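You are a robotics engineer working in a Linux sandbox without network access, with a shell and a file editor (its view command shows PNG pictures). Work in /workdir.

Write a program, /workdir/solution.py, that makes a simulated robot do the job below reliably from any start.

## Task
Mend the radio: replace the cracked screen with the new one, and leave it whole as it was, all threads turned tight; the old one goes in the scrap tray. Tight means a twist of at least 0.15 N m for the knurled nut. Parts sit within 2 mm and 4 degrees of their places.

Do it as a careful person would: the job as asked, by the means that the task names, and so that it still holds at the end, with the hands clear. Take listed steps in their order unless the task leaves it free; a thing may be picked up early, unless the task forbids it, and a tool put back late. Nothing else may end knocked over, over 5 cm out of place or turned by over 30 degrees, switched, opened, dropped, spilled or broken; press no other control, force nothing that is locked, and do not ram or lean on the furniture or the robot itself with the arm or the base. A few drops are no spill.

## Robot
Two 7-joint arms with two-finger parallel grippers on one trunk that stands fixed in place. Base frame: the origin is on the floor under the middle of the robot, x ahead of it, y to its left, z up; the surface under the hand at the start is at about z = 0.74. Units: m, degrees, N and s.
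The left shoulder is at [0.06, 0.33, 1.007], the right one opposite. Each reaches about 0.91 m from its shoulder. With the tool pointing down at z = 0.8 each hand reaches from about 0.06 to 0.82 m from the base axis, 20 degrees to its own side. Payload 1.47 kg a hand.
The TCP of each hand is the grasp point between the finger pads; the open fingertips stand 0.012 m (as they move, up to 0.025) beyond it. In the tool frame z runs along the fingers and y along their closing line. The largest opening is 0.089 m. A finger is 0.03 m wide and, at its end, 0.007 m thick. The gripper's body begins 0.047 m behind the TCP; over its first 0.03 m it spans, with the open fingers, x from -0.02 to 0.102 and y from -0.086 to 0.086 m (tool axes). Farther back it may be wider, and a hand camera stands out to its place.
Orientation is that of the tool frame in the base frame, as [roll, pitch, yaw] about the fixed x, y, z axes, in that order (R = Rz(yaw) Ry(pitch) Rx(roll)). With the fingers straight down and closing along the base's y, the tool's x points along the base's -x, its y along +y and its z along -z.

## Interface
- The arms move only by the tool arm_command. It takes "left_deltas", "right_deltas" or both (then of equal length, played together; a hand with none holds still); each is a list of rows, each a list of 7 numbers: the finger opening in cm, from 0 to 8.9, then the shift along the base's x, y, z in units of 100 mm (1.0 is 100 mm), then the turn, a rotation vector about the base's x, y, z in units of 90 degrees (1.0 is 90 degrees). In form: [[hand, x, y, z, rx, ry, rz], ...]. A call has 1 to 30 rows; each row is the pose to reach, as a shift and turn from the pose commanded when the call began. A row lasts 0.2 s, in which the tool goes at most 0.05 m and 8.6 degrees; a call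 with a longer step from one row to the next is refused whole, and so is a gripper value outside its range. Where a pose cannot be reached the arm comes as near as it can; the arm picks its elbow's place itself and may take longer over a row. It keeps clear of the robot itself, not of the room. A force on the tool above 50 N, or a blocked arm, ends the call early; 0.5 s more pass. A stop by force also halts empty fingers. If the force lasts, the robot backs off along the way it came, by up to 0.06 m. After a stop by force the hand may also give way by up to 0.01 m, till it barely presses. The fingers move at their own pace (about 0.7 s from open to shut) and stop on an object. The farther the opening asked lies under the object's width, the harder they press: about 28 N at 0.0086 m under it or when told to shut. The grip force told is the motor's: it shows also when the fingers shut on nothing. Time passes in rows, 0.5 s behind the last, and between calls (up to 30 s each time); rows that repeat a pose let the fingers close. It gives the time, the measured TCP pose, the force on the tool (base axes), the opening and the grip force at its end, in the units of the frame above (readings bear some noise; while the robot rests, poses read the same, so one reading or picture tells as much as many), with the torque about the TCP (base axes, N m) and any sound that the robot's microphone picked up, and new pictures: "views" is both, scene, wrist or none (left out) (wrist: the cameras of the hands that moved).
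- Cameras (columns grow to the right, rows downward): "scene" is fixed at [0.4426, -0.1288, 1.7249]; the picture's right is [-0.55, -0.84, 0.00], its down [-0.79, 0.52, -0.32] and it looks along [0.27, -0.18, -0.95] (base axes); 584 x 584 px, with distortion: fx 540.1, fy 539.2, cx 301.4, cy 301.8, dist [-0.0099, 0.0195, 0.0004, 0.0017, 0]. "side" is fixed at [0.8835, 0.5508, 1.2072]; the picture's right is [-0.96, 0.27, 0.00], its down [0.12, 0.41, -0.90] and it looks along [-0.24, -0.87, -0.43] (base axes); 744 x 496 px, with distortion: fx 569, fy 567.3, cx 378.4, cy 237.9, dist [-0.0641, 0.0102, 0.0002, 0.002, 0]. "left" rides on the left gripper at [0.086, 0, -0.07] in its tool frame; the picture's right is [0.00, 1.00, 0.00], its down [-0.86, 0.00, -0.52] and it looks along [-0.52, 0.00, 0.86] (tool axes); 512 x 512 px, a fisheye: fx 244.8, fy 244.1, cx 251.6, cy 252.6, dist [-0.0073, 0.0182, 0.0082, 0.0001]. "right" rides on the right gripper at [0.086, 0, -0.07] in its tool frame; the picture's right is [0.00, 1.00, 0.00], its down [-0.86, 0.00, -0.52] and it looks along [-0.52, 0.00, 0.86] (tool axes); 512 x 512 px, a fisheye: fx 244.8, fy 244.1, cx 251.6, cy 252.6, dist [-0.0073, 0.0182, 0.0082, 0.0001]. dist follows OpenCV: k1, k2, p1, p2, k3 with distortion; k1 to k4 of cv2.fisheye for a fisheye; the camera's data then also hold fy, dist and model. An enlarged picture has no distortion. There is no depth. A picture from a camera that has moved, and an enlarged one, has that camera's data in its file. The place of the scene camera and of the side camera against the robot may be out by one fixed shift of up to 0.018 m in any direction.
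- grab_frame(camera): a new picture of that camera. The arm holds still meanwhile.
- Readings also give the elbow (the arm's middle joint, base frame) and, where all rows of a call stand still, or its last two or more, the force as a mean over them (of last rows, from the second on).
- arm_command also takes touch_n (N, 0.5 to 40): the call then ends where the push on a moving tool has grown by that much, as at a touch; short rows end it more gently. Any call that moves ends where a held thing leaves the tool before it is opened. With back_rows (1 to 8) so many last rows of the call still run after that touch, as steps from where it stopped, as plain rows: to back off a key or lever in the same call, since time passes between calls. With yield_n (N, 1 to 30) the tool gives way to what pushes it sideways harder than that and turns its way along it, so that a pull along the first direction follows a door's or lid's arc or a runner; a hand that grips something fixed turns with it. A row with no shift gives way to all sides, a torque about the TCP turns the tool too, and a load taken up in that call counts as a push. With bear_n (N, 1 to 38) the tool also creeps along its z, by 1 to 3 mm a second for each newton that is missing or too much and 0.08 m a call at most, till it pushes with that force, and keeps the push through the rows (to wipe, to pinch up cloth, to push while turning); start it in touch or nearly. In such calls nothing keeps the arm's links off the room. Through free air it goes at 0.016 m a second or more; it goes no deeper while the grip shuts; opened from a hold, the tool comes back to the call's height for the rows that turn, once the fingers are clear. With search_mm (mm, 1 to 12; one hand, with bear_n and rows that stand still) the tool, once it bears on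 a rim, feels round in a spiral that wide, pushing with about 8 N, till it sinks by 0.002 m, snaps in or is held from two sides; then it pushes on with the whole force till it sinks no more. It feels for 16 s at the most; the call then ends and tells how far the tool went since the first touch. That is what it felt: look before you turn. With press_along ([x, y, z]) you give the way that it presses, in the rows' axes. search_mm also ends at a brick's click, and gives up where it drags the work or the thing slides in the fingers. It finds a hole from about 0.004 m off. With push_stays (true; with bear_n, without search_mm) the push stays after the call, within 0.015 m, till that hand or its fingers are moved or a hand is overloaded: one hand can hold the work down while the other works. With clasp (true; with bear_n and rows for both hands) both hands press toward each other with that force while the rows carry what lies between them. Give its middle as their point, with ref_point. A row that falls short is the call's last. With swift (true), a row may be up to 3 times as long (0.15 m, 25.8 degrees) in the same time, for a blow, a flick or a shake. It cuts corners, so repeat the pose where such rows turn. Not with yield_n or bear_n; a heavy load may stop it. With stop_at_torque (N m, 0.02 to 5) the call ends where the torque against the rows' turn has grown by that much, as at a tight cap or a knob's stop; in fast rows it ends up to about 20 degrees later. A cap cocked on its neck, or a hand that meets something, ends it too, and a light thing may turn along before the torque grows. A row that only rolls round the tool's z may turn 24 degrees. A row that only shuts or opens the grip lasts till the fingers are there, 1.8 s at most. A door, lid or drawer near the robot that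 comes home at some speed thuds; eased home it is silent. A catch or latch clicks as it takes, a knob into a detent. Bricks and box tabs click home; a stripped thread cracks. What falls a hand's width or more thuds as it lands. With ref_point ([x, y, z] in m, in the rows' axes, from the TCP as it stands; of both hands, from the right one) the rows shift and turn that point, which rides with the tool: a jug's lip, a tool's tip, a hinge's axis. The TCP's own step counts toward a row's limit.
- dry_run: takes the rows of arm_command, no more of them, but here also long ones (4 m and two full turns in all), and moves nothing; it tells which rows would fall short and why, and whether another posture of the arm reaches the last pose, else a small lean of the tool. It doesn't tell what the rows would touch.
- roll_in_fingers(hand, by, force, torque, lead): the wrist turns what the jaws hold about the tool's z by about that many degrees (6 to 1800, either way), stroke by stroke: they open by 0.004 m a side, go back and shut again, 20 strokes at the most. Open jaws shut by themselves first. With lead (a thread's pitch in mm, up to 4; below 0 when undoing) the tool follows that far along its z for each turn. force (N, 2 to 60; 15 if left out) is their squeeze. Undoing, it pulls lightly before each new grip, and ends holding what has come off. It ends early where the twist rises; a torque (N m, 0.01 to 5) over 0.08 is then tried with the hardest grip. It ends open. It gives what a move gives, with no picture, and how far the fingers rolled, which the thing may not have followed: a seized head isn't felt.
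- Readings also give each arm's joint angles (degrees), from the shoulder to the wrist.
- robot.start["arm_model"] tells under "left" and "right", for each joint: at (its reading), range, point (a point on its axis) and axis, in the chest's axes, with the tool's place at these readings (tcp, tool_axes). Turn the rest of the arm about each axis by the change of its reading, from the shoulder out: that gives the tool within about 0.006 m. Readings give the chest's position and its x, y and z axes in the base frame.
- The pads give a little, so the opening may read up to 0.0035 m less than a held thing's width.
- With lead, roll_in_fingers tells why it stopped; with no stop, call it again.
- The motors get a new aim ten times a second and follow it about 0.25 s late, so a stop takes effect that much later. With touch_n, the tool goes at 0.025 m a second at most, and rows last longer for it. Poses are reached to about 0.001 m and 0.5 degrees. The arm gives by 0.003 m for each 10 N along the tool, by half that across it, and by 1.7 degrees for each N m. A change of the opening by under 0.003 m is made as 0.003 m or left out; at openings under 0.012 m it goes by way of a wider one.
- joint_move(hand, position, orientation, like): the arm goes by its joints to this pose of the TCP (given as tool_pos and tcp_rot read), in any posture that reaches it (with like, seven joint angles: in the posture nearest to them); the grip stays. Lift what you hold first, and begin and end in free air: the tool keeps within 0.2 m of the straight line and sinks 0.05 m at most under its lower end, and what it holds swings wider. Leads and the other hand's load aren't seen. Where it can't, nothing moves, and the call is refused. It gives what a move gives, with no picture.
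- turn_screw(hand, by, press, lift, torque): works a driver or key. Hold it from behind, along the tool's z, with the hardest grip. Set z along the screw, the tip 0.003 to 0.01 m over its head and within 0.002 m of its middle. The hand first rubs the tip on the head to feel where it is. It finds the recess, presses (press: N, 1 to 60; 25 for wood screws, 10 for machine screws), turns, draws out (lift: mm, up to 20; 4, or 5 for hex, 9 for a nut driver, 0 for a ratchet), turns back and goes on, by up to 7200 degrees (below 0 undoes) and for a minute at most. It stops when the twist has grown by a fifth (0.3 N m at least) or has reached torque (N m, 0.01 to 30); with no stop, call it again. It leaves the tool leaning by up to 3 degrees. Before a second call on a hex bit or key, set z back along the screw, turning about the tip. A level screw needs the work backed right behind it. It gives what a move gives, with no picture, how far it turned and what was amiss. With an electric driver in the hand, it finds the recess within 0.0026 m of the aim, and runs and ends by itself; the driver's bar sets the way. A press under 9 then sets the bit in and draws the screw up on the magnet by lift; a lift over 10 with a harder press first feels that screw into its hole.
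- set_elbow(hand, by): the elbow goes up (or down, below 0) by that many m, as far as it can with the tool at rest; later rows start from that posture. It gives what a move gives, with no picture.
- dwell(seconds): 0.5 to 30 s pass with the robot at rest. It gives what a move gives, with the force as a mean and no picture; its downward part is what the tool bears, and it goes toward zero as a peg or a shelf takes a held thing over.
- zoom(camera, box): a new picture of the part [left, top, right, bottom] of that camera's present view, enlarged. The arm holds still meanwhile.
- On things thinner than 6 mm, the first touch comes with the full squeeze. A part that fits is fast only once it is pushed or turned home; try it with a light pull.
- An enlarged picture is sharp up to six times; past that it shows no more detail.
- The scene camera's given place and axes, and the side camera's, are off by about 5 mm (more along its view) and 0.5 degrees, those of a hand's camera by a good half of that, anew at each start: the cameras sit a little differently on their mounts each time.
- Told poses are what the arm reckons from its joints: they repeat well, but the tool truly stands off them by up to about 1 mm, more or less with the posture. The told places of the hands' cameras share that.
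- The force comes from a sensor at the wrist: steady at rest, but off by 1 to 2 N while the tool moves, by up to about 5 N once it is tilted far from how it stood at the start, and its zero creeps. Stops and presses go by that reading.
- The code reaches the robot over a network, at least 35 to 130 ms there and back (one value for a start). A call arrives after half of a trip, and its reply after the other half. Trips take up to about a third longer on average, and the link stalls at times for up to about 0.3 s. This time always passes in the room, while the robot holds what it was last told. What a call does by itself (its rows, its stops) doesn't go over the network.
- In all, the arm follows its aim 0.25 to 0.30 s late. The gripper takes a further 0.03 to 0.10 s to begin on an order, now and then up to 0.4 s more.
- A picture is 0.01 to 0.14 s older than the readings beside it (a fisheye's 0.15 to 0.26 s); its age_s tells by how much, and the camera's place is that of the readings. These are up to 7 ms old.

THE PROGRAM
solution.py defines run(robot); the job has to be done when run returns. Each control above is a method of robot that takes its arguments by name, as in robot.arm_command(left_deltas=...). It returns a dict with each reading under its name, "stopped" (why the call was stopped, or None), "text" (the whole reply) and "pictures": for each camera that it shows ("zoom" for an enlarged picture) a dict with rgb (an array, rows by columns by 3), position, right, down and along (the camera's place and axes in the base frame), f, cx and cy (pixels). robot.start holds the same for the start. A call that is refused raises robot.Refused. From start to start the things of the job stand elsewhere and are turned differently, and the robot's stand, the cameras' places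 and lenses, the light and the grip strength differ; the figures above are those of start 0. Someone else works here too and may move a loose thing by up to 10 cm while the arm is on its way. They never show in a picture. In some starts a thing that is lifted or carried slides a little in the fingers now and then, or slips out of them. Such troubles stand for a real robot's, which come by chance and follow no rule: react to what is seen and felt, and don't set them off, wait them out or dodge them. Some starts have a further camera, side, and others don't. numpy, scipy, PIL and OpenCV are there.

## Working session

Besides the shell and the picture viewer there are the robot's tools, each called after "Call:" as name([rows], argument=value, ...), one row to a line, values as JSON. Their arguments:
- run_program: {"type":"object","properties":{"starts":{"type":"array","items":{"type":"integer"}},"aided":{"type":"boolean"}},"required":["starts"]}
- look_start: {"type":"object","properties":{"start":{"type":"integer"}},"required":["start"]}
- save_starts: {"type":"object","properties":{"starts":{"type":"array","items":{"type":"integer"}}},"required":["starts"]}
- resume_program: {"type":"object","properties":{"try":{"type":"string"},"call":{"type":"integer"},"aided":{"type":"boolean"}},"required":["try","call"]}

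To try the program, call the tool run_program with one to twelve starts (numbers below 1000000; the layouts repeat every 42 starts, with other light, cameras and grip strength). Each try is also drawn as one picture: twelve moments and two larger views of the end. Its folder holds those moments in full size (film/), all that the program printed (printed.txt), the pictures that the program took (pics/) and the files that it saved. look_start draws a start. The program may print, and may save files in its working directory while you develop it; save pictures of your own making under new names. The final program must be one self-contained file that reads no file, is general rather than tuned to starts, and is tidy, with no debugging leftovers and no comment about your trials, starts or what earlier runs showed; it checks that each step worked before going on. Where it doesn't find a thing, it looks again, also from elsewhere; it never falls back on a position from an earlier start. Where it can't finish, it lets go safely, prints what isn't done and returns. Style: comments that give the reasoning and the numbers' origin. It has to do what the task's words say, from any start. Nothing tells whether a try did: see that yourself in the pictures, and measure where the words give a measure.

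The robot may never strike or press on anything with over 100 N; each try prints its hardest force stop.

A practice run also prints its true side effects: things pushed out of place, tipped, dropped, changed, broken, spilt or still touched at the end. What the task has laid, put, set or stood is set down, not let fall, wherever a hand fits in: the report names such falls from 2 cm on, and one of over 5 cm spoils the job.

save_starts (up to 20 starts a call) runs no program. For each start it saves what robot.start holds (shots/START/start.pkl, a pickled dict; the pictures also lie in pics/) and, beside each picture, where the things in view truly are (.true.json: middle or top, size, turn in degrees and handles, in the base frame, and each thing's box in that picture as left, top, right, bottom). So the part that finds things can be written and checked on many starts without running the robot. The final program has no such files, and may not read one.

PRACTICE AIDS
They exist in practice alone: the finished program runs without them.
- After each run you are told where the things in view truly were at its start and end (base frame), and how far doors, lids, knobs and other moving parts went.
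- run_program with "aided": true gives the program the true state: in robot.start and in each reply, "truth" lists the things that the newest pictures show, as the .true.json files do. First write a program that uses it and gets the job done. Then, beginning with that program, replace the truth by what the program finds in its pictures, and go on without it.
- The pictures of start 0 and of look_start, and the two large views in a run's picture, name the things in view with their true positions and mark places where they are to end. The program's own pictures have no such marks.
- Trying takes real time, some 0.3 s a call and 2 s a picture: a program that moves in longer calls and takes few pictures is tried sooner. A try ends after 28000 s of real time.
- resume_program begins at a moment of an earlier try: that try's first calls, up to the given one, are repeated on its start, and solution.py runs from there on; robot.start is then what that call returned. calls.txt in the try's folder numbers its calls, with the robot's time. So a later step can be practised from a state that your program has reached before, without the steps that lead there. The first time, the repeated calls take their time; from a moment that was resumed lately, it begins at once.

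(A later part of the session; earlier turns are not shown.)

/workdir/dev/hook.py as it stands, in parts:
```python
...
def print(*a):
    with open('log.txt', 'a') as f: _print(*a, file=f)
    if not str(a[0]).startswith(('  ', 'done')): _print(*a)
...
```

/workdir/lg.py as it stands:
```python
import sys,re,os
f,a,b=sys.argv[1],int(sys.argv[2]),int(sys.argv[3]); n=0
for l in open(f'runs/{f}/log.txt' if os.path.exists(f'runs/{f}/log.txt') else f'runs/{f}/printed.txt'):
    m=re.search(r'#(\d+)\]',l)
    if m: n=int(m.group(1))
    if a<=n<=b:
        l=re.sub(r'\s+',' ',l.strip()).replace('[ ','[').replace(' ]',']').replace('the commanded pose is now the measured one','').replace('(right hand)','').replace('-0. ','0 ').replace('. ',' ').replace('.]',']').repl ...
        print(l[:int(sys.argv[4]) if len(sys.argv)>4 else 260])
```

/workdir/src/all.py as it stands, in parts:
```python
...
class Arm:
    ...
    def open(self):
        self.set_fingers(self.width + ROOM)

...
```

Call:
run_program(starts=[132,134,137,139,142,143,144,145,146,147,148,149], aided=true)

```text
start 132: the program ran to its end; ended at 1032 s after 610 calls; force stops 0; side effects: none; picture: runs/033_start132/film.png
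truly, at the start (base frame, m): radio body middle [0.585, -0.184, 0.773], turned -123.0 degrees; new screen middle [0.581, -0.008, 0.749], turned 145.0 degrees; screen frame middle [0.53, -0.148, 0.775], turned -123.0 degrees; face plate middle [0.569, -0.173, 0.783], turned -123.0 degrees; knurled nut middle [0.561, -0.092, 0.789], turned -123.0 degrees; knurled nut middle [0.492, -0.2, 0.789], turned -123.0 degrees; cracked screen middle [0.53, -0.148, 0.77], turned -123.0 degrees; scrap top [0.643, 0.157, 0.744], turned -72.0 degrees; scrap tray middle [0.643, 0.157, 0.752], turned -72.0 degrees
truly, at the end (base frame, m): radio body middle [0.585, -0.182, 0.773], turned -124.0 degrees; new screen middle [0.531, -0.145, 0.77], turned 56.0 degrees; screen frame middle [0.531, -0.145, 0.775], turned -124.0 degrees; face plate middle [0.569, -0.17, 0.783], turned -124.0 degrees; knurled nut middle [0.563, -0.09, 0.789], turned -61.0 degrees; knurled nut middle [0.491, -0.195, 0.789], turned -83.0 degrees; cracked screen middle [0.642, 0.157, 0.753], turned 163.0 degrees; scrap top [0.643, 0.157, 0.744], turned -72.0 degrees
DROP face plate carrying #157 (529.9 -230.5 815.6 | 0.0 -0.1 -123.5)
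take out the face plate: the face plate slipped out of the fingers
DROP screen frame lifting #274 (395.8 -73.6 776.4 | -0.0 0.1 -123.3)
fit the screen frame: the screen frame slipped out of the fingers
DROP screen frame carrying #294 (527.3 -145.6 817.0 | -0.1 -0.1 -121.6)
fit the screen frame: the screen frame slipped out of the fingers
DROP screen frame carrying #369 (444.9 -9.0 816.4 | 0.4 -0.1 142.4)
fit the screen frame: the screen frame slipped out of the fingers
the radio is mended
END clock 1031.9 calls 610

start 134: the program ran to its end; ended at 916 s after 523 calls; force stops 0; side effects: none; picture: runs/033_start134/film.png
truly, at the start (base frame, m): radio body middle [0.574, -0.186, 0.773], turned -75.0 degrees; new screen middle [0.652, -0.031, 0.749], turned 117.0 degrees; screen frame middle [0.511, -0.203, 0.775], turned -75.0 degrees; face plate middle [0.555, -0.191, 0.783], turned -75.0 degrees; knurled nut middle [0.49, -0.143, 0.789], turned -75.0 degrees; knurled nut middle [0.524, -0.266, 0.789], turned -75.0 degrees; cracked screen middle [0.511, -0.203, 0.77], turned -75.0 degrees; scrap top [0.351, -0.004, 0.744], turned -132.0 degrees; scrap tray middle [0.351, -0.004, 0.752], turned -132.0 degrees
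truly, at the end (base frame, m): radio body middle [0.573, -0.186, 0.773], turned -75.0 degrees; new screen middle [0.509, -0.203, 0.77], turned 105.0 degrees; screen frame middle [0.509, -0.203, 0.775], turned -75.0 degrees; face plate middle [0.554, -0.191, 0.783], turned -75.0 degrees; knurled nut middle [0.489, -0.142, 0.789], turned 134.0 degrees; knurled nut middle [0.521, -0.266, 0.789], turned -6.0 degrees; cracked screen middle [0.35, -0.004, 0.753], turned -132.0 degrees; scrap top [0.351, -0.004, 0.744], turned -132.0 degrees
DROP left nut carrying #82 (498.6 -101.3 816.4 | -0.1 0.0 17.9)
unscrew the left nut: the left nut slipped out of the fingers
DROP new screen lifting #217 (651.3 -31.0 773.0 | 0.0 0.0 117.1)
fit the new screen: the new screen slipped out of the fingers
DROP new screen lifting #235 (650.7 -31.8 779.6 | 0.1 0.0 114.5)
fit the new screen: the new screen slipped out of the fingers
DROP screen frame carrying #277 (514.8 -103.2 816.4 | 0.0 0.1 -74.6)
fit the screen frame: the screen frame slipped out of the fingers
the radio is mended
END clock 915.7 calls 523

start 137: the program ran to its end; ended at 1103 s after 626 calls; force stops 0; side effects: none; picture: runs/033_start137/film.png
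truly, at the start (base frame, m): radio body middle [0.678, -0.206, 0.773], turned -138.0 degrees; new screen middle [0.773, -0.007, 0.749], turned -36.0 degrees; screen frame middle [0.634, -0.157, 0.775], turned -138.0 degrees; face plate middle [0.665, -0.192, 0.783], turned -138.0 degrees; knurled nut middle [0.679, -0.112, 0.789], turned -138.0 degrees; knurled nut middle [0.584, -0.197, 0.789], turned -138.0 degrees; cracked screen middle [0.634, -0.157, 0.77], turned -138.0 degrees; scrap top [0.717, 0.262, 0.744], turned -96.0 degrees; scrap tray middle [0.717, 0.262, 0.752], turned -96.0 degrees
truly, at the end (base frame, m): radio body middle [0.675, -0.207, 0.773], turned -138.0 degrees; new screen middle [0.632, -0.158, 0.77], turned -138.0 degrees; screen frame middle [0.631, -0.159, 0.775], turned -138.0 degrees; face plate middle [0.662, -0.193, 0.783], turned -138.0 degrees; knurled nut middle [0.676, -0.113, 0.789], turned -78.0 degrees; knurled nut middle [0.581, -0.198, 0.789], turned -81.0 degrees; cracked screen middle [0.716, 0.262, 0.753], turned 175.0 degrees; scrap top [0.717, 0.262, 0.744], turned -96.0 degrees
DROP cracked screen lifting #198 (631.4 -157.8 772.5 | 0.0 0.0 -138.9)
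put the cracked screen in the scrap tray: the cracked screen slipped out of the fingers
DROP cracked screen carrying #253 (647.5 203.5 814.6 | 0.1 0.0 161.0)
put the cracked screen in the scrap tray: the cracked screen slipped out of the fingers
DROP cracked screen lifting #308 (507.2 -363.8 756.6 | 0.0 0.0 -4.8)
DROP cracked screen lifting #332 (494.7 -367.7 763.3 | 0.0 0.0 -95.6)
put the cracked screen in the scrap tray: the cracked screen slipped out of the fingers
the radio is mended
END clock 1103.2 calls 626

start 139: the program ran to its end; ended at 1045 s after 596 calls; force stops 0; side effects: none; picture: runs/033_start139/film.png
truly, at the start (base frame, m): radio body middle [0.672, -0.114, 0.773], turned -91.0 degrees; new screen middle [0.406, 0.133, 0.749], turned 106.0 degrees; screen frame middle [0.606, -0.113, 0.775], turned -91.0 degrees; face plate middle [0.652, -0.114, 0.783], turned -91.0 degrees; knurled nut middle [0.603, -0.049, 0.789], turned -91.0 degrees; knurled nut middle [0.601, -0.177, 0.789], turned -91.0 degrees; cracked screen middle [0.606, -0.113, 0.77], turned -91.0 degrees; scrap top [0.631, 0.126, 0.744], turned 2.0 degrees; scrap tray middle [0.631, 0.126, 0.752], turned 2.0 degrees
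truly, at the end (base frame, m): radio body middle [0.67, -0.116, 0.773], turned -91.0 degrees; new screen middle [0.604, -0.115, 0.77], turned 89.0 degrees; screen frame middle [0.605, -0.115, 0.775], turned -91.0 degrees; face plate middle [0.65, -0.116, 0.783], turned -91.0 degrees; knurled nut middle [0.601, -0.051, 0.789], turned -32.0 degrees; knurled nut middle [0.599, -0.179, 0.789], turned -29.0 degrees; cracked screen middle [0.63, 0.126, 0.753], turned 160.0 degrees; scrap top [0.631, 0.126, 0.744], turned 2.0 degrees
DROP right nut lifting #138 (600.5 -175.8 815.6 | 0.2 0.3 169.4)
unscrew the right nut: the right nut slipped out of the fingers
DROP face plate carrying #178 (617.9 -189.2 815.4 | 0.0 0.1 -91.3)
take out the face plate: the face plate slipped out of the fingers
DROP screen frame carrying #214 (504.2 -87.9 816.0 | -0.1 -0.0 -91.4)
take out the screen frame: the screen frame slipped out of the fingers
DROP cracked screen carrying #252 (568.2 166.7 815.6 | -0.1 -0.1 165.3)
put the cracked screen in the scrap tray: the cracked screen slipped out of the fingers
the radio is mended
END clock 1044.5 calls 596

start 142: the program ran to its end; ended at 839 s after 516 calls; force stops 0; side effects: none; picture: runs/033_start142/film.png
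truly, at the start (base frame, m): radio body middle [0.675, -0.175, 0.773], turned -53.0 degrees; new screen middle [0.452, -0.23, 0.749], turned -19.0 degrees; screen frame middle [0.623, -0.214, 0.775], turned -53.0 degrees; face plate middle [0.659, -0.187, 0.783], turned -53.0 degrees; knurled nut middle [0.581, -0.166, 0.789], turned -53.0 degrees; knurled nut middle [0.658, -0.268, 0.789], turned -53.0 degrees; cracked screen middle [0.623, -0.214, 0.77], turned -53.0 degrees; scrap top [0.5, 0.107, 0.744], turned 174.0 degrees; scrap tray middle [0.5, 0.107, 0.752], turned 174.0 degrees
truly, at the end (base frame, m): radio body middle [0.672, -0.148, 0.773], turned -49.0 degrees; new screen middle [0.623, -0.192, 0.77], turned -49.0 degrees; screen frame middle [0.623, -0.191, 0.775], turned -49.0 degrees; face plate middle [0.658, -0.161, 0.783], turned -49.0 degrees; knurled nut middle [0.577, -0.146, 0.789], turned -63.0 degrees; knurled nut middle [0.662, -0.242, 0.789], turned -98.0 degrees; cracked screen middle [0.501, 0.107, 0.753], turned 44.0 degrees; scrap top [0.5, 0.107, 0.744], turned 174.0 degrees
DROP left nut carrying #82 (573.6 -161.5 816.5 | 0.0 -0.1 21.6)
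unscrew the left nut: the left nut slipped out of the fingers
DROP right nut lifting #142 (659.1 -268.0 816.4 | 0.0 0.4 158.2)
unscrew the right nut: the right nut slipped out of the fingers
unscrew the right nut: the right nut slipped out of the fingers
DROP right nut lifting #184 (660.3 -241.3 813.1 | 0.1 0.1 165.4)
unscrew the right nut: the right nut slipped out of the fingers
DROP screen frame lifting #240 (620.8 -189.8 805.7 | 0.0 0.0 -49.0)
take out the screen frame: the screen frame slipped out of the fingers
the radio is mended
END clock 839.0 calls 516

start 143: the program ran to its end; ended at 862 s after 513 calls; force stops 0; side effects: none; picture: runs/033_start143/film.png
truly, at the start (base frame, m): radio body middle [0.51, -0.165, 0.773], turned -84.0 degrees; new screen middle [0.677, -0.177, 0.749], turned 171.0 degrees; screen frame middle [0.445, -0.173, 0.775], turned -84.0 degrees; face plate middle [0.491, -0.167, 0.783], turned -84.0 degrees; knurled nut middle [0.434, -0.11, 0.789], turned -84.0 degrees; knurled nut middle [0.448, -0.237, 0.789], turned -84.0 degrees; cracked screen middle [0.445, -0.173, 0.77], turned -84.0 degrees; scrap top [0.612, 0.133, 0.744], turned -125.0 degrees; scrap tray middle [0.612, 0.133, 0.752], turned -125.0 degrees
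truly, at the end (base frame, m): radio body middle [0.51, -0.165, 0.773], turned -84.0 degrees; new screen middle [0.445, -0.171, 0.77], turned 96.0 degrees; screen frame middle [0.446, -0.171, 0.775], turned -85.0 degrees; face plate middle [0.491, -0.166, 0.783], turned -84.0 degrees; knurled nut middle [0.435, -0.108, 0.789], turned -47.0 degrees; knurled nut middle [0.447, -0.235, 0.789], turned -18.0 degrees; cracked screen middle [0.61, 0.132, 0.753], turned 160.0 degrees; scrap top [0.612, 0.133, 0.744], turned -125.0 degrees
DROP right nut lifting #142 (447.6 -236.7 816.2 | 0.0 -0.1 160.4)
unscrew the right nut: the right nut slipped out of the fingers
DROP screen frame lifting #197 (445.1 -173.1 805.0 | 0.0 0.0 -83.5)
take out the screen frame: the screen frame slipped out of the fingers
DROP screen frame lifting #209 (445.2 -172.5 799.2 | 0.0 0.0 -83.3)
take out the screen frame: the screen frame slipped out of the fingers
DROP screen frame carrying #223 (437.5 -105.9 816.8 | -0.0 -13.2 -85.2)
take out the screen frame: the screen frame slipped out of the fingers
the radio is mended
END clock 861.6 calls 513

start 144: the program ran to its end; ended at 1049 s after 640 calls; force stops 0; side effects: none; picture: runs/033_start144/film.png
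truly, at the start (base frame, m): radio body middle [0.768, -0.245, 0.773], turned -96.0 degrees; new screen middle [0.564, -0.001, 0.749], turned 128.0 degrees; screen frame middle [0.703, -0.238, 0.775], turned -96.0 degrees; face plate middle [0.749, -0.243, 0.783], turned -96.0 degrees; knurled nut middle [0.706, -0.174, 0.789], turned -96.0 degrees; knurled nut middle [0.692, -0.301, 0.789], turned -96.0 degrees; cracked screen middle [0.703, -0.238, 0.77], turned -96.0 degrees; scrap top [0.779, 0.001, 0.744], turned -69.0 degrees
truly, at the end (base frame, m): radio body middle [0.766, -0.245, 0.773], turned -96.0 degrees; new screen middle [0.7, -0.237, 0.77], turned 84.0 degrees; screen frame middle [0.7, -0.237, 0.775], turned -97.0 degrees; face plate middle [0.746, -0.243, 0.783], turned -97.0 degrees; knurled nut middle [0.704, -0.174, 0.789], turned -130.0 degrees; knurled nut middle [0.689, -0.301, 0.789], turned -49.0 degrees; cracked screen middle [0.779, 0.001, 0.753], turned 155.0 degrees; scrap top [0.779, 0.001, 0.744], turned -69.0 degrees
DROP left nut carrying #82 (618.9 -128.1 816.3 | 0.2 0.0 20.2)
unscrew the left nut: the left nut slipped out of the fingers
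DROP left nut lifting #118 (441.4 -78.1 764.3 | -0.1 -0.0 33.3)
unscrew the left nut: the left nut slipped out of the fingers
DROP right nut lifting #211 (691.9 -300.4 816.0 | 0.0 -0.1 150.7)
unscrew the right nut: the right nut slipped out of the fingers
fit the face plate: the face plate does not go into its seat
the radio is mended
END clock 1049.1 calls 640

start 145: the program ran to its end; ended at 830 s after 488 calls; force stops 0; side effects: none; picture: runs/033_start145/film.png
truly, at the start (base frame, m): radio body middle [0.656, -0.178, 0.773], turned -20.0 degrees; new screen middle [0.489, -0.252, 0.749], turned -123.0 degrees; screen frame middle [0.634, -0.24, 0.775], turned -20.0 degrees; face plate middle [0.649, -0.196, 0.783], turned -20.0 degrees; knurled nut middle [0.572, -0.222, 0.789], turned -20.0 degrees; knurled nut middle [0.693, -0.265, 0.789], turned -20.0 degrees; cracked screen middle [0.634, -0.24, 0.77], turned -20.0 degrees; scrap top [0.561, 0.049, 0.744], turned -121.0 degrees; scrap tray middle [0.561, 0.049, 0.752], turned -121.0 degrees
truly, at the end (base frame, m): radio body middle [0.655, -0.179, 0.773], turned -20.0 degrees; new screen middle [0.634, -0.241, 0.77], turned 160.0 degrees; screen frame middle [0.633, -0.241, 0.775], turned -20.0 degrees; face plate middle [0.649, -0.197, 0.783], turned -20.0 degrees; knurled nut middle [0.571, -0.223, 0.789], turned 44.0 degrees; knurled nut middle [0.692, -0.267, 0.789], turned 49.0 degrees; cracked screen middle [0.561, 0.049, 0.753], turned 37.0 degrees; scrap top [0.561, 0.049, 0.744], turned -121.0 degrees
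DROP screen frame carrying #178 (392.9 -314.2 816.3 | 0.0 0.0 -19.9)
take out the screen frame: the screen frame slipped out of the fingers
DROP face plate lifting #263 (665.5 -454.8 756.3 | 0.0 0.0 -19.3)
fit the face plate: the face plate slipped out of the fingers
DROP face plate lifting #281 (665.6 -454.6 782.8 | 0.1 -0.0 -19.3)
fit the face plate: the face plate slipped out of the fingers
DROP right nut lifting #396 (479.8 -369.8 753.4 | 0.0 0.0 7.9)
screw the right nut on tight: the right nut slipped out of the fingers
the radio is mended
END clock 829.7 calls 488

start 146: the program ran to its end; ended at 850 s after 520 calls; force stops 0; side effects: none; picture: runs/033_start146/film.png
truly, at the start (base frame, m): radio body middle [0.665, -0.214, 0.773], turned -114.0 degrees; new screen middle [0.578, -0.001, 0.749], turned -99.0 degrees; screen frame middle [0.605, -0.187, 0.775], turned -114.0 degrees; face plate middle [0.647, -0.206, 0.783], turned -114.0 degrees; knurled nut middle [0.628, -0.127, 0.789], turned -114.0 degrees; knurled nut middle [0.575, -0.244, 0.789], turned -114.0 degrees; cracked screen middle [0.605, -0.187, 0.77], turned -114.0 degrees; scrap top [0.746, 0.1, 0.744], turned -74.0 degrees
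truly, at the end (base frame, m): radio body middle [0.662, -0.214, 0.773], turned -113.0 degrees; new screen middle [0.602, -0.188, 0.77], turned -113.0 degrees; screen frame middle [0.602, -0.188, 0.775], turned -113.0 degrees; face plate middle [0.644, -0.206, 0.783], turned -113.0 degrees; knurled nut middle [0.624, -0.128, 0.789], turned -55.0 degrees; knurled nut middle [0.573, -0.245, 0.789], turned -65.0 degrees; cracked screen middle [0.746, 0.099, 0.753], turned 162.0 degrees; scrap top [0.746, 0.1, 0.744], turned -74.0 degrees
DROP left nut lifting #81 (627.3 -128.1 815.8 | 0.0 0.2 147.9)
unscrew the left nut: the left nut slipped out of the fingers
DROP left nut carrying #104 (539.0 -97.6 815.8 | -0.1 -0.1 1.0)
unscrew the left nut: the left nut slipped out of the fingers
DROP face plate lifting #179 (645.2 -205.7 809.1 | 0.1 -0.1 -112.8)
take out the face plate: the face plate slipped out of the fingers
fit the screen frame: the fingers did not shut on the screen frame
DROP screen frame lifting #311 (439.3 -86.2 770.0 | -0.1 -0.1 66.0)
fit the screen frame: the screen frame slipped out of the fingers
the radio is mended
END clock 849.6 calls 520

start 147: the program ran to its end; ended at 628 s after 351 calls; force stops 0; side effects: none; picture: runs/033_start147/film.png
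truly, at the start (base frame, m): radio body middle [0.659, -0.319, 0.773], turned -150.0 degrees; new screen middle [0.73, -0.084, 0.749], turned -38.0 degrees; screen frame middle [0.626, -0.262, 0.775], turned -150.0 degrees; face plate middle [0.649, -0.302, 0.783], turned -150.0 degrees; knurled nut middle [0.679, -0.227, 0.789], turned -150.0 degrees; knurled nut middle [0.568, -0.291, 0.789], turned -150.0 degrees; cracked screen middle [0.626, -0.262, 0.77], turned -150.0 degrees; scrap top [0.664, 0.074, 0.744], turned -83.0 degrees; scrap tray middle [0.664, 0.074, 0.752], turned -83.0 degrees
truly, at the end (base frame, m): radio body middle [0.659, -0.32, 0.773], turned -150.0 degrees; new screen middle [0.73, -0.084, 0.749], turned -38.0 degrees; screen frame middle [0.52, -0.15, 0.749], turned -150.0 degrees; face plate middle [0.492, -0.401, 0.757], turned -150.0 degrees; knurled nut middle [0.615, -0.105, 0.747], turned -60.0 degrees; knurled nut middle [0.459, -0.24, 0.747], turned -61.0 degrees; cracked screen middle [0.625, 0.336, 0.749], turned 10.0 degrees; scrap top [0.58, 0.395, 0.744], turned 10.0 degrees; scrap tray middle [0.58, 0.395, 0.752], turned 10.0 degrees
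DROP face plate carrying #162 (491.7 -401.6 815.8 | 0.0 0.0 -149.7)
take out the face plate: the face plate slipped out of the fingers
DROP cracked screen carrying #198 (620.4 -246.8 816.1 | -0.1 -0.0 -150.0)
put the cracked screen in the scrap tray: the cracked screen slipped out of the fingers
DROP cracked screen carrying #236 (592.1 13.5 815.8 | 0.1 -0.0 -137.0)
put the cracked screen in the scrap tray: the cracked screen slipped out of the fingers
DROP cracked screen lifting #255 (599.3 30.3 754.7 | -0.4 -0.1 -85.2)
put the cracked screen in the scrap tray: the cracked screen slipped out of the fingers
put the cracked screen in the scrap tray: the scrap tray is not where it should be
put the cracked screen in the scrap tray: the scrap tray is not where it should be
put the cracked screen in the scrap tray: the scrap tray is not where it should be
not done: put the cracked screen in the scrap tray; fit the new screen; fit the screen frame; fit the face plate; screw the left nut on tight; screw the right nut on tight; see that the cracked screen still lies in the tray
END clock 627.7 calls 351

start 148: the program ran to its end; ended at 607 s after 376 calls; force stops 0; side effects: none; picture: runs/033_start148/film.png
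truly, at the start (base frame, m): radio body middle [0.771, -0.215, 0.773], turned -83.0 degrees; new screen middle [0.787, 0.002, 0.749], turned 24.0 degrees; screen frame middle [0.705, -0.223, 0.775], turned -83.0 degrees; face plate middle [0.751, -0.217, 0.783], turned -83.0 degrees; knurled nut middle [0.693, -0.16, 0.789], turned -83.0 degrees; knurled nut middle [0.709, -0.287, 0.789], turned -83.0 degrees; cracked screen middle [0.705, -0.223, 0.77], turned -83.0 degrees; scrap top [0.699, 0.228, 0.744], turned -46.0 degrees; scrap tray middle [0.699, 0.228, 0.752], turned -46.0 degrees
truly, at the end (base frame, m): radio body middle [0.77, -0.214, 0.773], turned -83.0 degrees; new screen middle [0.705, -0.221, 0.77], turned 97.0 degrees; screen frame middle [0.64, -0.196, 0.749], turned -82.0 degrees; face plate middle [0.637, -0.449, 0.757], turned -83.0 degrees; knurled nut middle [0.612, -0.074, 0.747], turned 6.0 degrees; knurled nut middle [0.556, -0.264, 0.747], turned 2.0 degrees; cracked screen middle [0.7, 0.228, 0.753], turned 171.0 degrees; scrap top [0.699, 0.228, 0.744], turned -46.0 degrees
DROP right nut lifting #143 (707.7 -286.4 811.0 | 0.2 0.0 141.8)
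unscrew the right nut: the right nut slipped out of the fingers
DROP screen frame lifting #200 (704.1 -224.1 795.8 | 0.1 0.1 -82.6)
take out the screen frame: the screen frame slipped out of the fingers
fit the new screen: the hand cannot take the new screen to its seat
fit the new screen: the fingers did not shut on the new screen
DROP screen frame carrying #338 (641.7 -198.0 817.8 | 0.1 -0.0 -81.7)
fit the screen frame: the screen frame slipped out of the fingers
fit the screen frame: the screen frame is not where it should be
fit the screen frame: the screen frame is not where it should be
fit the screen frame: the screen frame is not where it should be
fit the screen frame: the screen frame is not where it should be
fit the screen frame: the screen frame is not where it should be
not done: fit the screen frame; fit the face plate; screw the left nut on tight; screw the right nut on tight; see that the cracked screen still lies in the tray
END clock 607.0 calls 376

start 149: the program ran to its end; ended at 796 s after 488 calls; force stops 0; side effects: none; picture: runs/033_start149/film.png
truly, at the start (base frame, m): radio body middle [0.707, -0.343, 0.773], turned -71.0 degrees; new screen middle [0.689, -0.149, 0.749], turned 144.0 degrees; screen frame middle [0.645, -0.364, 0.775], turned -71.0 degrees; face plate middle [0.688, -0.349, 0.783], turned -71.0 degrees; knurled nut middle [0.62, -0.305, 0.789], turned -71.0 degrees; knurled nut middle [0.662, -0.426, 0.789], turned -71.0 degrees; cracked screen middle [0.645, -0.364, 0.77], turned -71.0 degrees; scrap top [0.611, 0.016, 0.744], turned 153.0 degrees; scrap tray middle [0.611, 0.016, 0.752], turned 153.0 degrees
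truly, at the end (base frame, m): radio body middle [0.706, -0.343, 0.773], turned -72.0 degrees; new screen middle [0.644, -0.364, 0.77], turned 108.0 degrees; screen frame middle [0.645, -0.364, 0.775], turned -72.0 degrees; face plate middle [0.688, -0.349, 0.783], turned -72.0 degrees; knurled nut middle [0.62, -0.304, 0.789], turned -26.0 degrees; knurled nut middle [0.66, -0.426, 0.789], turned -5.0 degrees; cracked screen middle [0.61, 0.015, 0.753], turned -148.0 degrees; scrap top [0.611, 0.016, 0.744], turned 153.0 degrees
DROP right nut carrying #145 (629.7 -520.0 816.1 | 0.1 -0.2 -9.4)
unscrew the right nut: the right nut slipped out of the fingers
DROP face plate carrying #164 (539.6 -286.3 815.7 | -0.3 -0.3 -71.7)
take out the face plate: the face plate slipped out of the fingers
DROP face plate carrying #177 (541.2 -285.8 816.3 | 21.1 -0.1 -70.5)
take out the face plate: the face plate slipped out of the fingers
DROP cracked screen carrying #230 (618.7 -81.6 815.9 | 0.0 0.0 -71.8)
put the cracked screen in the scrap tray: the cracked screen slipped out of the fingers
the radio is mended
END clock 796.3 calls 488
```

```bash
cd /workdir && python lg.py 033_start147 236 305 210 | grep -v 'cand\|recog SCREEN_' | cut -c1-210 | sed 's/ranked<//; s/try_level<//' | head -120
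```

```text
[404.2 #236] l move 11 [0 199.05 173.15 -1.34 0 0 0] -> [593.1 13.7 845.9] [-180.0 0.0 -137.2] F [0.2 -0.6 -0.1] Mz 0.0 w 0.0319 g 28.0 j 4 41 35 -91 |
DROP cracked screen carrying #236 (592.1 13.5 815.8 | 0.1 -0.0 -137.0)
[405.3 #237] l set_fingers 1 [4.4 0 0 0 0 0 0] -> [593.2 13.7 846] [-180.0 0.0 -137.2] F [0.2 -0.4 -0.3] Mz 0.0 w 0.044 g 0.1 j 4 41 35 -91 |
[406.5 #238] l set_fingers 1 [0 0 0 0 0 0 0] -> [593.2 13.7 845.9] [-180.0 0.0 -137.2] F [0.1 -0.3 -0.2] Mz 0.0 w 0.0 g 22.8 j 4 41 35 -91 |
put the cracked screen in the scrap tray: the cracked screen slipped out of the fingers
[407.7 #239] l set_fingers 1 [4.9 0 0 0 0 0 0] -> [593.1 13.7 845.9] [-180.0 0.0 -137.2] F [0.2 -0.3 -0.3] Mz 0.0 w 0.0487 g 0.1 j 4 41 35 -91 |
[411.8 #240] l move 17 [4.9 -263.2 436.3 204.1 0 0 69.86] -> [330.6 450 1050.4] [179.8 0.1 -67.3] F [0.4 -0.1 -0.3] Mz 0.0 w 0.0487 g 0.1 j -37 -36 9 -97 |
[415.8 #241] r move 17 [4.9 228.6 441.79 -177.47 0.06 0.04 50.79] -> [558.2 -8.1 872.3] [-180.0 0.0 32.8] F [0.1 -0.3 0.1] Mz 0.0 w 0.0487 g 0.0 j 13 30 23 8 |
[415.8 #242] recog SCREEN sight (601.2 30.9 739.5 | 0.0 0.0 -85.2) d (-18.4 -6.5 -0.5 | 0.0 0.0 51.8) q 0.93 pic 242
[417.8 #243] r move 4 [4.9 9.42 16.81 -23.97 0 0 0.87] -> [568.1 8.6 848.4] [-179.9 0.0 33.9] F [-0.1 -0.2 0.3] Mz 0.0 w 0.0487 g 0.1 j 16 35 22 9 |
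[417.8 #244] recog SCREEN sight (600.7 30.3 737.6 | 0.0 0.0 -85.2) d (0.5 -0.5 -2.4 | 0.0 0.0 0.0) q 0.99 pic 244
[419.9 #245] r move 6 [4.9 73.77 49.99 54.71 2.75 -4.17 -0.01] -> [641.8 58.7 903.5] [-179.9 -4.7 33.5] F [0.1 -0.3 -0.1] Mz 0.0 w 0.0487 g 0.0 j 22 49 20 7 |
[419.9 #246] recog TRAY sight (664.1 73.9 739.3 | 0.0 0.0 97.5) d (0.2 0.2 -0.7 | 0.0 0.0 0.0) q 0.90 pic 246
[421.9 #247] r move 6 [4.9 -74.33 -50.55 -54.26 -2.75 4.07 0] -> [567.3 7.7 848.9] [-180.0 0.0 33.5] F [0.1 -0.3 0.2] Mz 0.0 w 0.0487 g 0.0 j 15 35 23 9 |
[421.9 #248] recog SCREEN sight (600.7 30.2 737.6 | 0.0 0.0 -85.2) d (0.1 -0.0 -2.4 | 0.0 0.0 -0.1) q 0.99 pic 248
[426.0 #249] r move 17 [4.9 -237.38 -457.99 201.03 0 0 -67.49] -> [330.2 -450.3 1050] [179.9 -0.2 -33.7] F [0.1 -0.3 0.0] Mz 0.0 w 0.0487 g 0.1 j -18 -36 -3 12 |
[430.1 #250] l move 17 [4.9 270.51 -419.84 -206.12 -0.01 -0.07 -17.91] -> [600.7 30.2 844.1] [-179.9 0.0 -84.9] F [0.4 -0.2 -0.1] Mz 0.0 w 0.0487 g 0.0 j 1 41 36 -40 |
[430.1 #251] fit SCREEN confirm<pick (600.1 29.9 741.6 | 0.0 0.0 -85.3) d (0.2 -0.6 4.0 | 0.0 0.0 -0.1) q 0.86 pic 251
[431.6 #252] l move 4 [4.9 -0.63 0.56 -0.03 0 0.03 -0.19] -> [600.6 30.3 844.1] [-179.9 0.0 -85.4] F [0.2 0.0 -0.2] Mz 0.0 w 0.0487 g 0.1 j 1 41 36 -40 |
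[435.3 #253] l move 15 [4.9 -0.16 0.13 -72.03 0 0.03 0.02] {touch_n: 5} -> [600.3 30.7 772.4] [-179.9 0.0 -85.4] F [0.5 -0.4 0.1] Mz 0.01 w 0.0487 g 0.0 j 2 48 34 -37 |
[440.9 #254] l set_fingers 1 [0 0 0 0 0 0 0] -> [599.9 31.3 773.1] [-179.8 0.0 -85.4] F [1.5 -0.8 2.8] Mz -0.01 w 0.0347 g 28.1 j 2 47 34 -37 |
[441.9 #255] l move 2 [0 0 0 15.98 0 0 0] -> [599.4 30.9 787.8] [179.8 -0.1 -85.3] F [0.5 -0.2 -1.1] Mz 0.0 w 0.0347 g 28.1 j 1 46 35 -38 |
DROP cracked screen lifting #255 (599.3 30.3 754.7 | -0.4 -0.1 -85.2)
[442.9 #256] l set_fingers 1 [4.4 0 0 0 0 0 0] -> [599.6 30.5 788.2] [179.8 -0.1 -85.3] F [0.6 -0.2 -0.1] Mz 0.0 w 0.044 g 0.1 j 1 46 35 -38 |
[444.2 #257] l set_fingers 1 [0 0 0 0 0 0 0] -> [599.8 30.6 788.3] [179.9 -0.1 -85.3] F [0.5 -0.3 -0.3] Mz 0.01 w 0.0 g 22.4 j 1 46 35 -38 |
put the cracked screen in the scrap tray: the cracked screen slipped out of the fingers
[445.4 #258] l set_fingers 1 [4.9 0 0 0 0 0 0] -> [600.3 31.3 787.9] [179.9 -0.1 -85.3] F [0.5 -0.1 0.0] Mz 0.01 w 0.0484 g 0.0 j 1 46 35 -38 |
[446.9 #259] l move 4 [4.9 0 0 55.7 0 0 0] -> [599.6 31 844.1] [179.9 -0.2 -85.3] F [0.3 -0.3 -0.2] Mz 0.0 w 0.0484 g 0.1 j 0 41 37 -40 |
[450.9 #260] l move 17 [4.9 -269.8 419.4 206 0.15 -0.01 70.66] -> [330.2 450.3 1050.1] [180.0 0.1 -14.8] F [0.4 -0.5 -0.1] Mz 0.0 w 0.0484 g 0.1 j -41 -37 12 -46 |
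[454.9 #261] r move 17 [4.9 236.46 457.86 -177.5 0.03 0.06 67.51] -> [566.2 8.1 872.6] [-179.8 0.0 33.6] F [0.2 -0.1 -0.2] Mz 0.01 w 0.0487 g 0.0 j 15 34 23 8 |
[454.9 #262] recog SCREEN sight (590.9 29.1 737.4 | 0.0 0.0 -86.5) d (0.1 -8.9 -2.6 | 0.0 0.0 -1.2) q 0.84 pic 262
[457.1 #263] r move 4 [4.9 -8.62 -1.13 -26.09 -0.05 -0.03 0.41] -> [558 6.7 846.4] [-179.8 0.1 34.1] F [-0.4 -0.1 0.0] Mz 0.01 w 0.0487 g 0.0 j 15 34 23 9 |
[457.1 #264] recog SCREEN sight (591.2 29.4 738.2 | 0.0 0.0 -86.4) d (-0.2 0.3 -1.8 | 0.0 0.0 0.1) q 0.99 pic 264
[459.3 #265] r move 6 [4.9 83.63 52.06 56.73 2.76 -4.21 -0.32] -> [640.8 58.6 902.3] [179.7 -5.0 33.7] F [-0.2 -0.6 0.0] Mz 0.0 w 0.0487 g 0.1 j 22 49 20 7 |
[459.3 #266] recog TRAY sight (655.1 69.0 739.2 | 0.0 0.0 93.6) d (-3.6 9.5 -0.8 | 0.0 0.0 -3.8) q 0.93 pic 266
[460.9 #267] r move 4 [4.9 -8.69 -4.82 -0.59 0.07 0.05 0.1] -> [632.5 54 902.5] [179.7 -5.0 33.7] F [-0.1 -0.4 -0.5] Mz 0.01 w 0.0487 g 0.1 j 21 46 21 8 |
[460.9 #268] recog TRAY sight (655.3 68.9 739.3 | 0.0 0.0 93.6) d (-0.2 -0.2 -0.7 | 0.0 0.0 -0.0) q 0.90 pic 268
[462.9 #269] r move 6 [4.9 -74.52 -47 -53.37 -2.72 4.2 0.28] -> [558.4 7.1 848.9] [-179.9 0.0 34.0] F [-0.1 -0.2 -0.1] Mz 0.01 w 0.0487 g 0.1 j 14 34 24 10 |
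[462.9 #270] recog SCREEN sight (591.1 29.4 738.0 | 0.0 0.0 -86.4) d (-0.0 -0.1 -2.0 | 0.0 0.0 0.0) q 0.99 pic 270
[467.0 #271] r move 17 [4.9 -228.15 -456.99 201.03 -0.03 0 -68.12] -> [330 -450.1 1050.3] [180.0 0.0 -33.7] F [-0.1 -0.1 -0.1] Mz 0.0 w 0.0487 g 0.0 j -19 -36 -3 11 |
[471.1 #272] l move 17 [4.9 261.03 -420.73 -206.03 -0.02 -0.02 -71.68] -> [591.2 29.5 844.2] [180.0 -0.2 -86.3] F [0.4 0.1 0.0] Mz 0.01 w 0.0484 g 0.1 j -1 41 40 -39 |
[471.1 #273] fit SCREEN confirm<pick (590.5 29.0 741.1 | 0.0 0.0 -86.5) d (0.3 -0.7 3.1 | 0.0 0.0 -0.2) q 0.96 pic 273
[472.7 #274] l move 4 [4.9 -0.7 0.14 -0.06 0.06 0 -0.19] -> [591.2 29.5 844.3] [180.0 -0.2 -86.3] F [0.5 0.2 -0.1] Mz 0.01 w 0.0484 g 0.0 j -1 41 40 -39 |
[476.3 #275] l move 15 [4.9 -0.23 0.01 -72.09 0.06 0 -0.07] {touch_n: 5} -> [589.7 29.5 771.5] [-179.9 0.2 -86.7] F [0.6 -0.4 0.1] Mz 0.01 w 0.0484 g 0.1 j 1 47 35 -37 |
[481.9 #276] l set_fingers 1 [0 0 0 0 0 0 0] -> [590.5 29.4 771.9] [-179.8 0.2 -86.7] F [0.5 -0.5 0.1] Mz 0.01 w 0.0347 g 28.2 j 1 47 35 -37 |
[484.6 #277] l move 10 [0 0 0 75.9 0 0 0] -> [590.4 29.6 847.8] [-179.8 0.1 -86.7] F [0.5 -0.2 -1.2] Mz 0.02 w 0.0347 g 28.1 j 0 40 39 -40 |
[484.6 #278] askew SCREEN measure_hold<pick (588.4 29.0 817.4 | -0.0 -0.1 -86.6) d (0.6 -2.0 1.5 | 0.0 0.0 -0.1) q 0.97 pic 278
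[487.6 #279] l move 11 [0 65.32 41.39 -1.5 0.29 -0.05 62.85] -> [655.3 70.9 845.7] [-179.9 0.4 -23.8] F [0.5 -0.4 -1.3] Mz 0.01 w 0.0347 g 27.7 j 6 45 26 10 |
[487.6 #280] fit TRAY confirm<scrap (655.4 67.5 739.3 | 0.0 0.0 93.6) d (-1.3 -0.0 -0.0 | 0.0 0.0 0.0) q 0.00 pic 280
put the cracked screen in the scrap tray: the scrap tray is not where it should be
[487.6 #280] spot cracked screen (675.0 235.0 740.0 | 0.0 0.0 0.0)
[490.4 #281] l move 10 [0 19.81 166.14 0.21 0 -0.07 -0.08] -> [675.7 237.3 845.9] [-179.9 0.4 -23.8] F [0.7 -0.2 -1.4] Mz 0.01 w 0.0347 g 27.8 j -9 39 24 -4 |
[490.4 #282] askew SCREEN measure_hold<set_down (675.1 235.3 815.3 | -0.1 0.2 -23.7) d (-0.1 0.0 -0.2 | 0.0 0.0 -0.0) q 0.97 pic 282
[492.1 #283] l move 4 [0 0 -0.14 0.31 0 -0.07 0.02] -> [675.7 237.3 845.9] [-179.9 0.4 -23.8] F [0.5 0.0 -1.4] Mz 0.01 w 0.0347 g 28.0 j -9 39 24 -4 |
[495.3 #284] l move 13 [0 -0.06 -0.09 -63.8 0 -0.07 0.01] {touch_n: 4} -> [675.6 237 782.8] [-179.9 0.4 -23.8] F [0.8 -0.2 -1.3] Mz 0.01 w 0.0347 g 27.5 j -9 44 23 -3 |
[497.5 #285] l move 11 [0 0 0 -20 0 0 -0] {touch_n: 2.5} -> [675.9 237 772.1] [-179.9 0.3 -23.8] F [0.9 0.0 -0.3] Mz 0.01 w 0.0347 g 28.4 j -9 45 23 -2 | stopped in row 8 (left hand): TOUCH
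[498.6 #286] l move 5 [0 0 0 -9.54 0 0 -0] {touch_n: 2.5} -> [676 237 772] [-179.9 0.3 -23.8] F [0.6 -0.3 0.1] Mz 0.01 w 0.0347 g 27.5 j -9 45 23 -2 | stopped in row 3 (left hand): TOUCH
[499.6 #287] l set_fingers 1 [4.9 0 0 0 0 0 0] -> [676 237 772.1] [-179.9 0.3 -23.8] F [0.7 -0.3 0.0] Mz 0.01 w 0.0487 g 0.1 j -9 45 23 -2 |
[501.1 #288] l move 4 [4.9 0 0 72 0 0 0] -> [675 237 843.8] [-179.9 0.1 -23.8] F [0.5 -0.2 -0.1] Mz 0.02 w 0.0487 g 0.1 j -10 39 24 -4 |
[504.7 #289] l move 15 [4.9 -345.5 213 206 -0.21 -0.2 43.24] -> [329.7 450.1 1050] [-179.9 0.0 19.4] F [0.5 0.0 0.0] Mz 0.01 w 0.0487 g 0.0 j -35 -36 8 -9 |
[509.1 #290] r move 19 [4.9 302.78 503.79 -146.93 -0.01 -5.3 67.73] -> [632.9 54 902.5] [-180.0 -5.0 33.5] F [-0.4 -0.4 -0.1] Mz 0.0 w 0.0487 g 0.0 j 20 46 23 9 |
[509.1 #291] recog TRAY sight (655.3 68.9 740.0 | 0.0 0.0 93.6) d (-0.0 0.0 0.0 | 0.0 0.0 -0.0) q 0.00 pic 291
[511.5 #292] r move 7 [4.9 -115.89 -77.69 67.04 17.19 -25.7 0.09] -> [516.8 -23.7 970.9] [-179.9 -36.0 33.8] F [-0.6 -1.8 -1.2] Mz 0.12 w 0.0487 g 0.0 j 1 -2 32 -4 |
[514.5 #294] r move 7 [4.9 -71.75 86.46 -0.27 10.26 -12.4 11.64] -> [445.3 62.2 970.3] [-179.9 -52.1 45.4] F [-0.3 -2.2 -2.1] Mz 0.16 w 0.0487 g 0.0 j 34 0 11 0 |
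[514.5 #295] recog TRAY sight (673.4 312.9 736.7 | 0.0 0.0 156.4) d (-1.5 -45.7 -3.3 | 0.0 0.0 3.4) q 0.67 pic 295
[517.5 #296] r move 10 [4.9 164.29 183.4 -102.35 -12.25 11.83 0.81] -> [609.7 246.3 867.1] [-180.0 -34.8 46.3] F [-0.4 -1.8 -1.2] Mz 0.09 w 0.0487 g 0.0 j 51 52 -7 -6 |
[517.5 #297] recog TRAY sight (670.4 310.7 739.1 | 0.0 0.0 156.4) d (1.9 3.2 -0.9 | 0.0 0.0 0.1) q 0.95 pic 297
[519.5 #298] r move 6 [4.9 11.33 -60.75 -23.55 -10.46 10.67 -3.74] -> [620.8 185 844.1] [-179.8 -19.9 42.7] F [-0.3 -1.0 -0.6] Mz 0.05 w 0.0487 g 0.2 j 47 53 -8 -5 |
[519.5 #299] recog SCREEN sight (675.3 236.3 739.4 | 0.0 0.0 -23.6) d (-0.3 1.3 -0.6 | 0.0 0.0 0.1) q 0.95 pic 299
[524.6 #300] r move 22 [4.9 -290.85 -635.19 205.97 -4.37 20.49 -60.84] -> [330.6 -449.8 1049.9] [-180.0 0.1 -18.9] F [-0.5 0.0 -0.1] Mz 0.0 w 0.0487 g 0.0 j 26 -46 -33 21 |
[528.3 #301] l move 15 [4.9 345.39 -213.7 -206 -0.03 0 -43.08] -> [675.3 236.2 843.7] [179.9 -0.1 -23.3] F [0.5 -0.1 0.4] Mz 0.01 w 0.0487 g 0.1 j -9 39 24 -4 |
[528.3 #302] fit SCREEN confirm<pick (675.1 234.4 741.1 | 0.0 0.0 -23.7) d (0.6 -1.9 1.7 | 0.0 0.0 -0.0) q 0.99 pic 302
[529.9 #303] l move 4 [4.9 -0.72 -1.7 0.09 0.04 0.02 -0.13] -> [674.4 234.5 843.5] [179.9 -0.1 -23.8] F [0.5 -0.1 0.5] Mz 0.01 w 0.0487 g 0.1 j -9 38 24 -4 |
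[533.5 #304] l move 15 [4.9 0.05 0.03 -71.85 0.04 0.02 0.04] {touch_n: 5} -> [674.4 234.7 772] [179.9 -0.1 -23.8] F [0.3 -0.2 0.3] Mz 0.01 w 0.0487 g 0.0 j -9 45 23 -2 |
[539.1 #305] l set_fingers 1 [0 0 0 0 0 0 0] -> [674.8 234.5 772.4] [179.9 -0.2 -23.9] F [0.4 -0.2 1.1] Mz -0.01 w 0.0347 g 27.7 j -9 45 23 -2 |
```

```bash
cd /workdir && grep -n 'step \|^fit\|^DROP' runs/033_start148/log.txt | cut -c1-140 | sed -n 7,30p; python lg.py 033_start148 258 296 200 | grep -v 'cand\|recog SCREEN_' | cut -c1-170 | sed 's/ranked<//; s/try_level<//' | grep -v ' [rl] move' | head -50; echo; python lg.py 033_start148 340 356 200 | grep -v 'cand' | cut -c1-170 | sed 's/ranked<//; s/try_level<//' | awk '!/recog/ || /q (0\.[6-9]|1\.)/'
```

```text
244:  [ 332.0 #192] step take out the screen frame
253:DROP screen frame lifting #200 (704.1 -224.1 795.8 | 0.1 0.1 -82.6)
288:  [ 384.3 #225] step put the cracked screen in the scrap tray
333:  [ 461.0 #267] step fit the new screen
356:fit the new screen: the hand cannot take the new screen to its seat
367:fit the new screen: the fingers did not shut on the new screen
397:  [ 542.9 #326] step fit the screen frame
410:DROP screen frame carrying #338 (641.7 -198.0 817.8 | 0.1 -0.0 -81.7)
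413:fit the screen frame: the screen frame slipped out of the fingers
429:fit the screen frame: the screen frame is not where it should be
436:fit the screen frame: the screen frame is not where it should be
443:fit the screen frame: the screen frame is not where it should be
450:fit the screen frame: the screen frame is not where it should be
457:fit the screen frame: the screen frame is not where it should be
458:  [ 603.3 #375] step free the hands
459:  [ 603.3 #375] step take the right hand away
461:  [ 607.0 #376] step take the left hand away
[442.0 #258] askew SCREEN measure_hold<set_down (699.7 229.6 815.9 | 0.0 -0.1 171.1) d (0.1 -0.0 -0.1 | 0.0 0.0 0.0) q 0.94 pic 258
[451.0 #263] l set_fingers 1 [4.9 0 0 0 0 0 0] -> [700.7 227.4 775.6] [-179.9 0.1 -8.9] F [0.1 -0.2 0.4] Mz -0.01 w 0.0488 g 0.0 j -1 48 15 7 |
[461.0 #267] recog SCREEN sight (697.9 225.2 742.3 | 0.0 0.0 171.3) d (1.6 4.3 2.3 | 0.0 0.0 0.3) q 0.94 pic 267
done: put the cracked screen in the scrap tray
[461.0 #267] step fit the new screen
[464.5 #269] recog BODY sight (749.5 -217.5 739.9 | 0.0 0.0 -82.6) d (-0.0 -0.0 -0.1 | 0.0 0.0 0.0) q 0.90 pic 269
[467.1 #271] recog SCREEN sight (784.9 0.1 738.1 | 0.0 0.0 24.4) d (-0.2 -0.6 -1.9 | 0.0 0.0 -0.1) q 0.87 pic 271
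[468.9 #273] fit SCREEN confirm<pick (784.1 -0.4 737.9 | 0.0 0.0 24.5) d (-0.9 -0.1 -0.1 | 0.0 0.0 0.1) q 0.87 pic 273
[474.7 #276] r set_fingers 1 [0 0 0 0 0 0 0] -> [777.2 -3.3 774.5] [180.0 -19.9 24.5] F [-0.7 0.3 -0.1] Mz -0.05 w 0.032 g 28.1 j 21 68 6 3 |
[477.3 #278] askew SCREEN measure_hold<pick (784.0 -1.0 813.9 | 0.0 3.4 24.4) d (-1.0 -0.0 -2.4 | 0.0 3.4 -0.0) q 0.99 pic 278
[477.3 #278] spot new screen (685.0 -5.0 740.0 | 0.0 0.0 0.0)
[479.7 #280] askew SCREEN measure_hold<set_down (684.6 -5.8 815.4 | 0.2 2.6 27.3) d (-0.5 0.1 -0.7 | 0.2 2.3 -0.0) q 0.99 pic 280
[489.0 #285] r set_fingers 1 [4.9 0 0 0 0 0 0] -> [676.1 -9.5 775.7] [179.3 -25.8 27.9] F [-0.6 0.2 -0.3] Mz -0.07 w 0.0488 g 0.0 j 23 44 4 8 |
[492.6 #288] recog SCREEN sight (686.4 -4.3 739.1 | 0.0 0.0 27.7) d (1.6 0.0 -0.9 | 0.0 0.0 0.2) q 0.90 pic 288
fit the new screen: the hand cannot take the new screen to its seat
[495.1 #290] recog BODY sight (749.6 -217.5 740.0 | 0.0 0.0 -82.7) d (-0.0 0.1 0.0 | 0.0 0.0 -0.0) q 0.90 pic 290
[497.8 #292] recog SCREEN sight (686.4 -4.2 738.8 | 0.0 0.0 27.6) d (-0.0 0.0 -1.2 | 0.0 0.0 -0.1) q 0.92 pic 292
[499.3 #294] fit SCREEN confirm<pick (686.0 -4.5 738.9 | 0.0 0.0 27.5) d (-0.5 -0.1 0.0 | 0.0 0.0 -0.1) q 1.00 pic 294

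[566.0 #340] r set_fingers 1 [0 0 0 0 0 0 0] -> [641 -198.2 843.7] [179.9 0.2 98.1] F [-0.7 0.1 -0.4] Mz -0.03 w 0.0 g 21.3 j 1 32 14 -79 |
fit the screen frame: the screen frame slipped out of the fingers
[567.4 #341] r set_fingers 1 [6.2 0 0 0 0 0 0] -> [641 -198.2 843.7] [179.9 0.2 98.1] F [-0.7 0.4 -0.3] Mz -0.02 w 0.062 g 0.1 j 1 32 14 -79 |
[570.7 #342] r move 14 [6.2 -38.82 -8.62 24.3 0.24 -0.03 -85.3] -> [602.5 -206.3 868] [-179.7 -0.1 12.7] F [-0.8 0.1 -0.4] Mz -0.03 w 0.062 g 0.1 j 12 22 0 0 |
[570.7 #343] recog FRAME sight (639.0 -198.0 741.2 | 0.0 0.0 -82.1) d (-0.3 -2.2 1.2 | 0.0 0.0 -0.6) q 0.83 pic 343
[572.6 #344] r move 4 [6.2 -2.27 -0.21 -24 -0.09 0.01 0.07] -> [600.5 -206.8 844.5] [-179.7 -0.1 12.7] F [-0.6 0.2 -0.2] Mz -0.01 w 0.062 g 0.0 j 11 23 0 0 |
[572.6 #345] recog FRAME sight (639.4 -197.9 741.5 | 0.0 0.0 -82.1) d (-0.0 0.4 1.5 | 0.0 0.0 -0.1) q 0.83 pic 345
[575.1 #346] r move 7 [6.2 134.56 -13.07 61.85 -0.09 0.01 -3.54] -> [734.8 -220.1 906.1] [180.0 0.0 9.3] F [-1.0 0.4 -0.2] Mz -0.03 w 0.062 g 0.0 j 9 49 0 0 |
[575.1 #347] recog BODY sight (749.6 -217.5 740.1 | 0.0 0.0 -82.6) d (-0.0 0.1 0.1 | 0.0 0.0 -0.0) q 0.85 pic 347
[577.3 #348] r move 7 [6.2 -134.35 13.19 -62.03 0 0 3.57] -> [600.4 -206.4 843.8] [180.0 -0.2 12.8] F [-0.5 0.2 0.2] Mz -0.02 w 0.062 g 0.1 j 11 23 1 0 |
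[577.3 #349] recog FRAME sight (639.3 -197.9 741.4 | 0.0 0.0 -82.1) d (0.0 -0.0 1.4 | 0.0 0.0 0.0) q 0.83 pic 349
[579.1 #350] r move 4 [8.2 38.95 8.76 0.06 -0.01 0.06 -4.91] -> [639.6 -198.3 844.4] [180.0 -0.3 7.8] F [-0.7 0.0 0.0] Mz 0.0 w 0.082 g 0.0 j 12 30 0 5 |
[579.1 #351] fit FRAME confirm<pick (639.7 -198.2 741.6 | 0.0 0.0 -82.1) d (0.4 0.4 0.3 | 0.0 0.0 -0.0) q 0.52 pic 351
fit the screen frame: the screen frame is not where it should be
[581.0 #352] r move 6 [8.2 95.37 -21.88 61.88 -0.01 0.09 1.38] -> [734.8 -220.3 905.9] [180.0 0.1 9.1] F [-1.0 0.6 0.0] Mz 0.0 w 0.082 g 0.1 j 9 49 0 0 |
[581.0 #353] recog BODY sight (749.3 -217.8 740.0 | 0.0 0.0 -82.7) d (0.3 -0.3 0.0 | 0.0 0.0 -0.0) q 0.85 pic 353
[583.2 #354] r move 7 [8.2 -134.44 13.22 -61.97 0.01 -0.03 3.63] -> [600.8 -206.4 844.2] [180.0 -0.1 12.8] F [-0.7 0.0 -0.2] Mz -0.01 w 0.082 g 0.1 j 11 24 1 0 |
[583.2 #355] recog FRAME sight (639.3 -197.9 741.3 | 0.0 0.0 -82.1) d (0.0 -0.1 1.3 | 0.0 0.0 -0.0) q 0.83 pic 355
[585.0 #356] r move 4 [8.2 38.77 8.76 -0.06 -0.01 0.03 -4.94] -> [639.4 -198.1 843.4] [179.9 0.0 7.8] F [-0.8 0.1 -0.3] Mz -0.01 w 0.082 g 0.0 j 12 31 0 5 |
```

```bash
cd /workdir && python - <<'E'
import re,glob,collections
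d=collections.Counter()
for f in glob.glob('runs/03[0-3]_*/log.txt'):
    for l in open(f):
        m=re.search(r'set_fingers 1 \[ ?-?0\. .* w (\S+) g (\S+)',l)
        if m: d[round(float(m[1])*1000*2)/2]+=1
print(sorted(d.items()))
E
```

```text
[(0.0, 99), (1.5, 1), (14.0, 110), (19.0, 1), (23.5, 93), (24.0, 359), (24.5, 231), (25.0, 889), (25.5, 3), (32.0, 149), (34.5, 4), (45.0, 95), (45.5, 19), (52.0, 10), (65.0, 5), (65.5, 6)]
```

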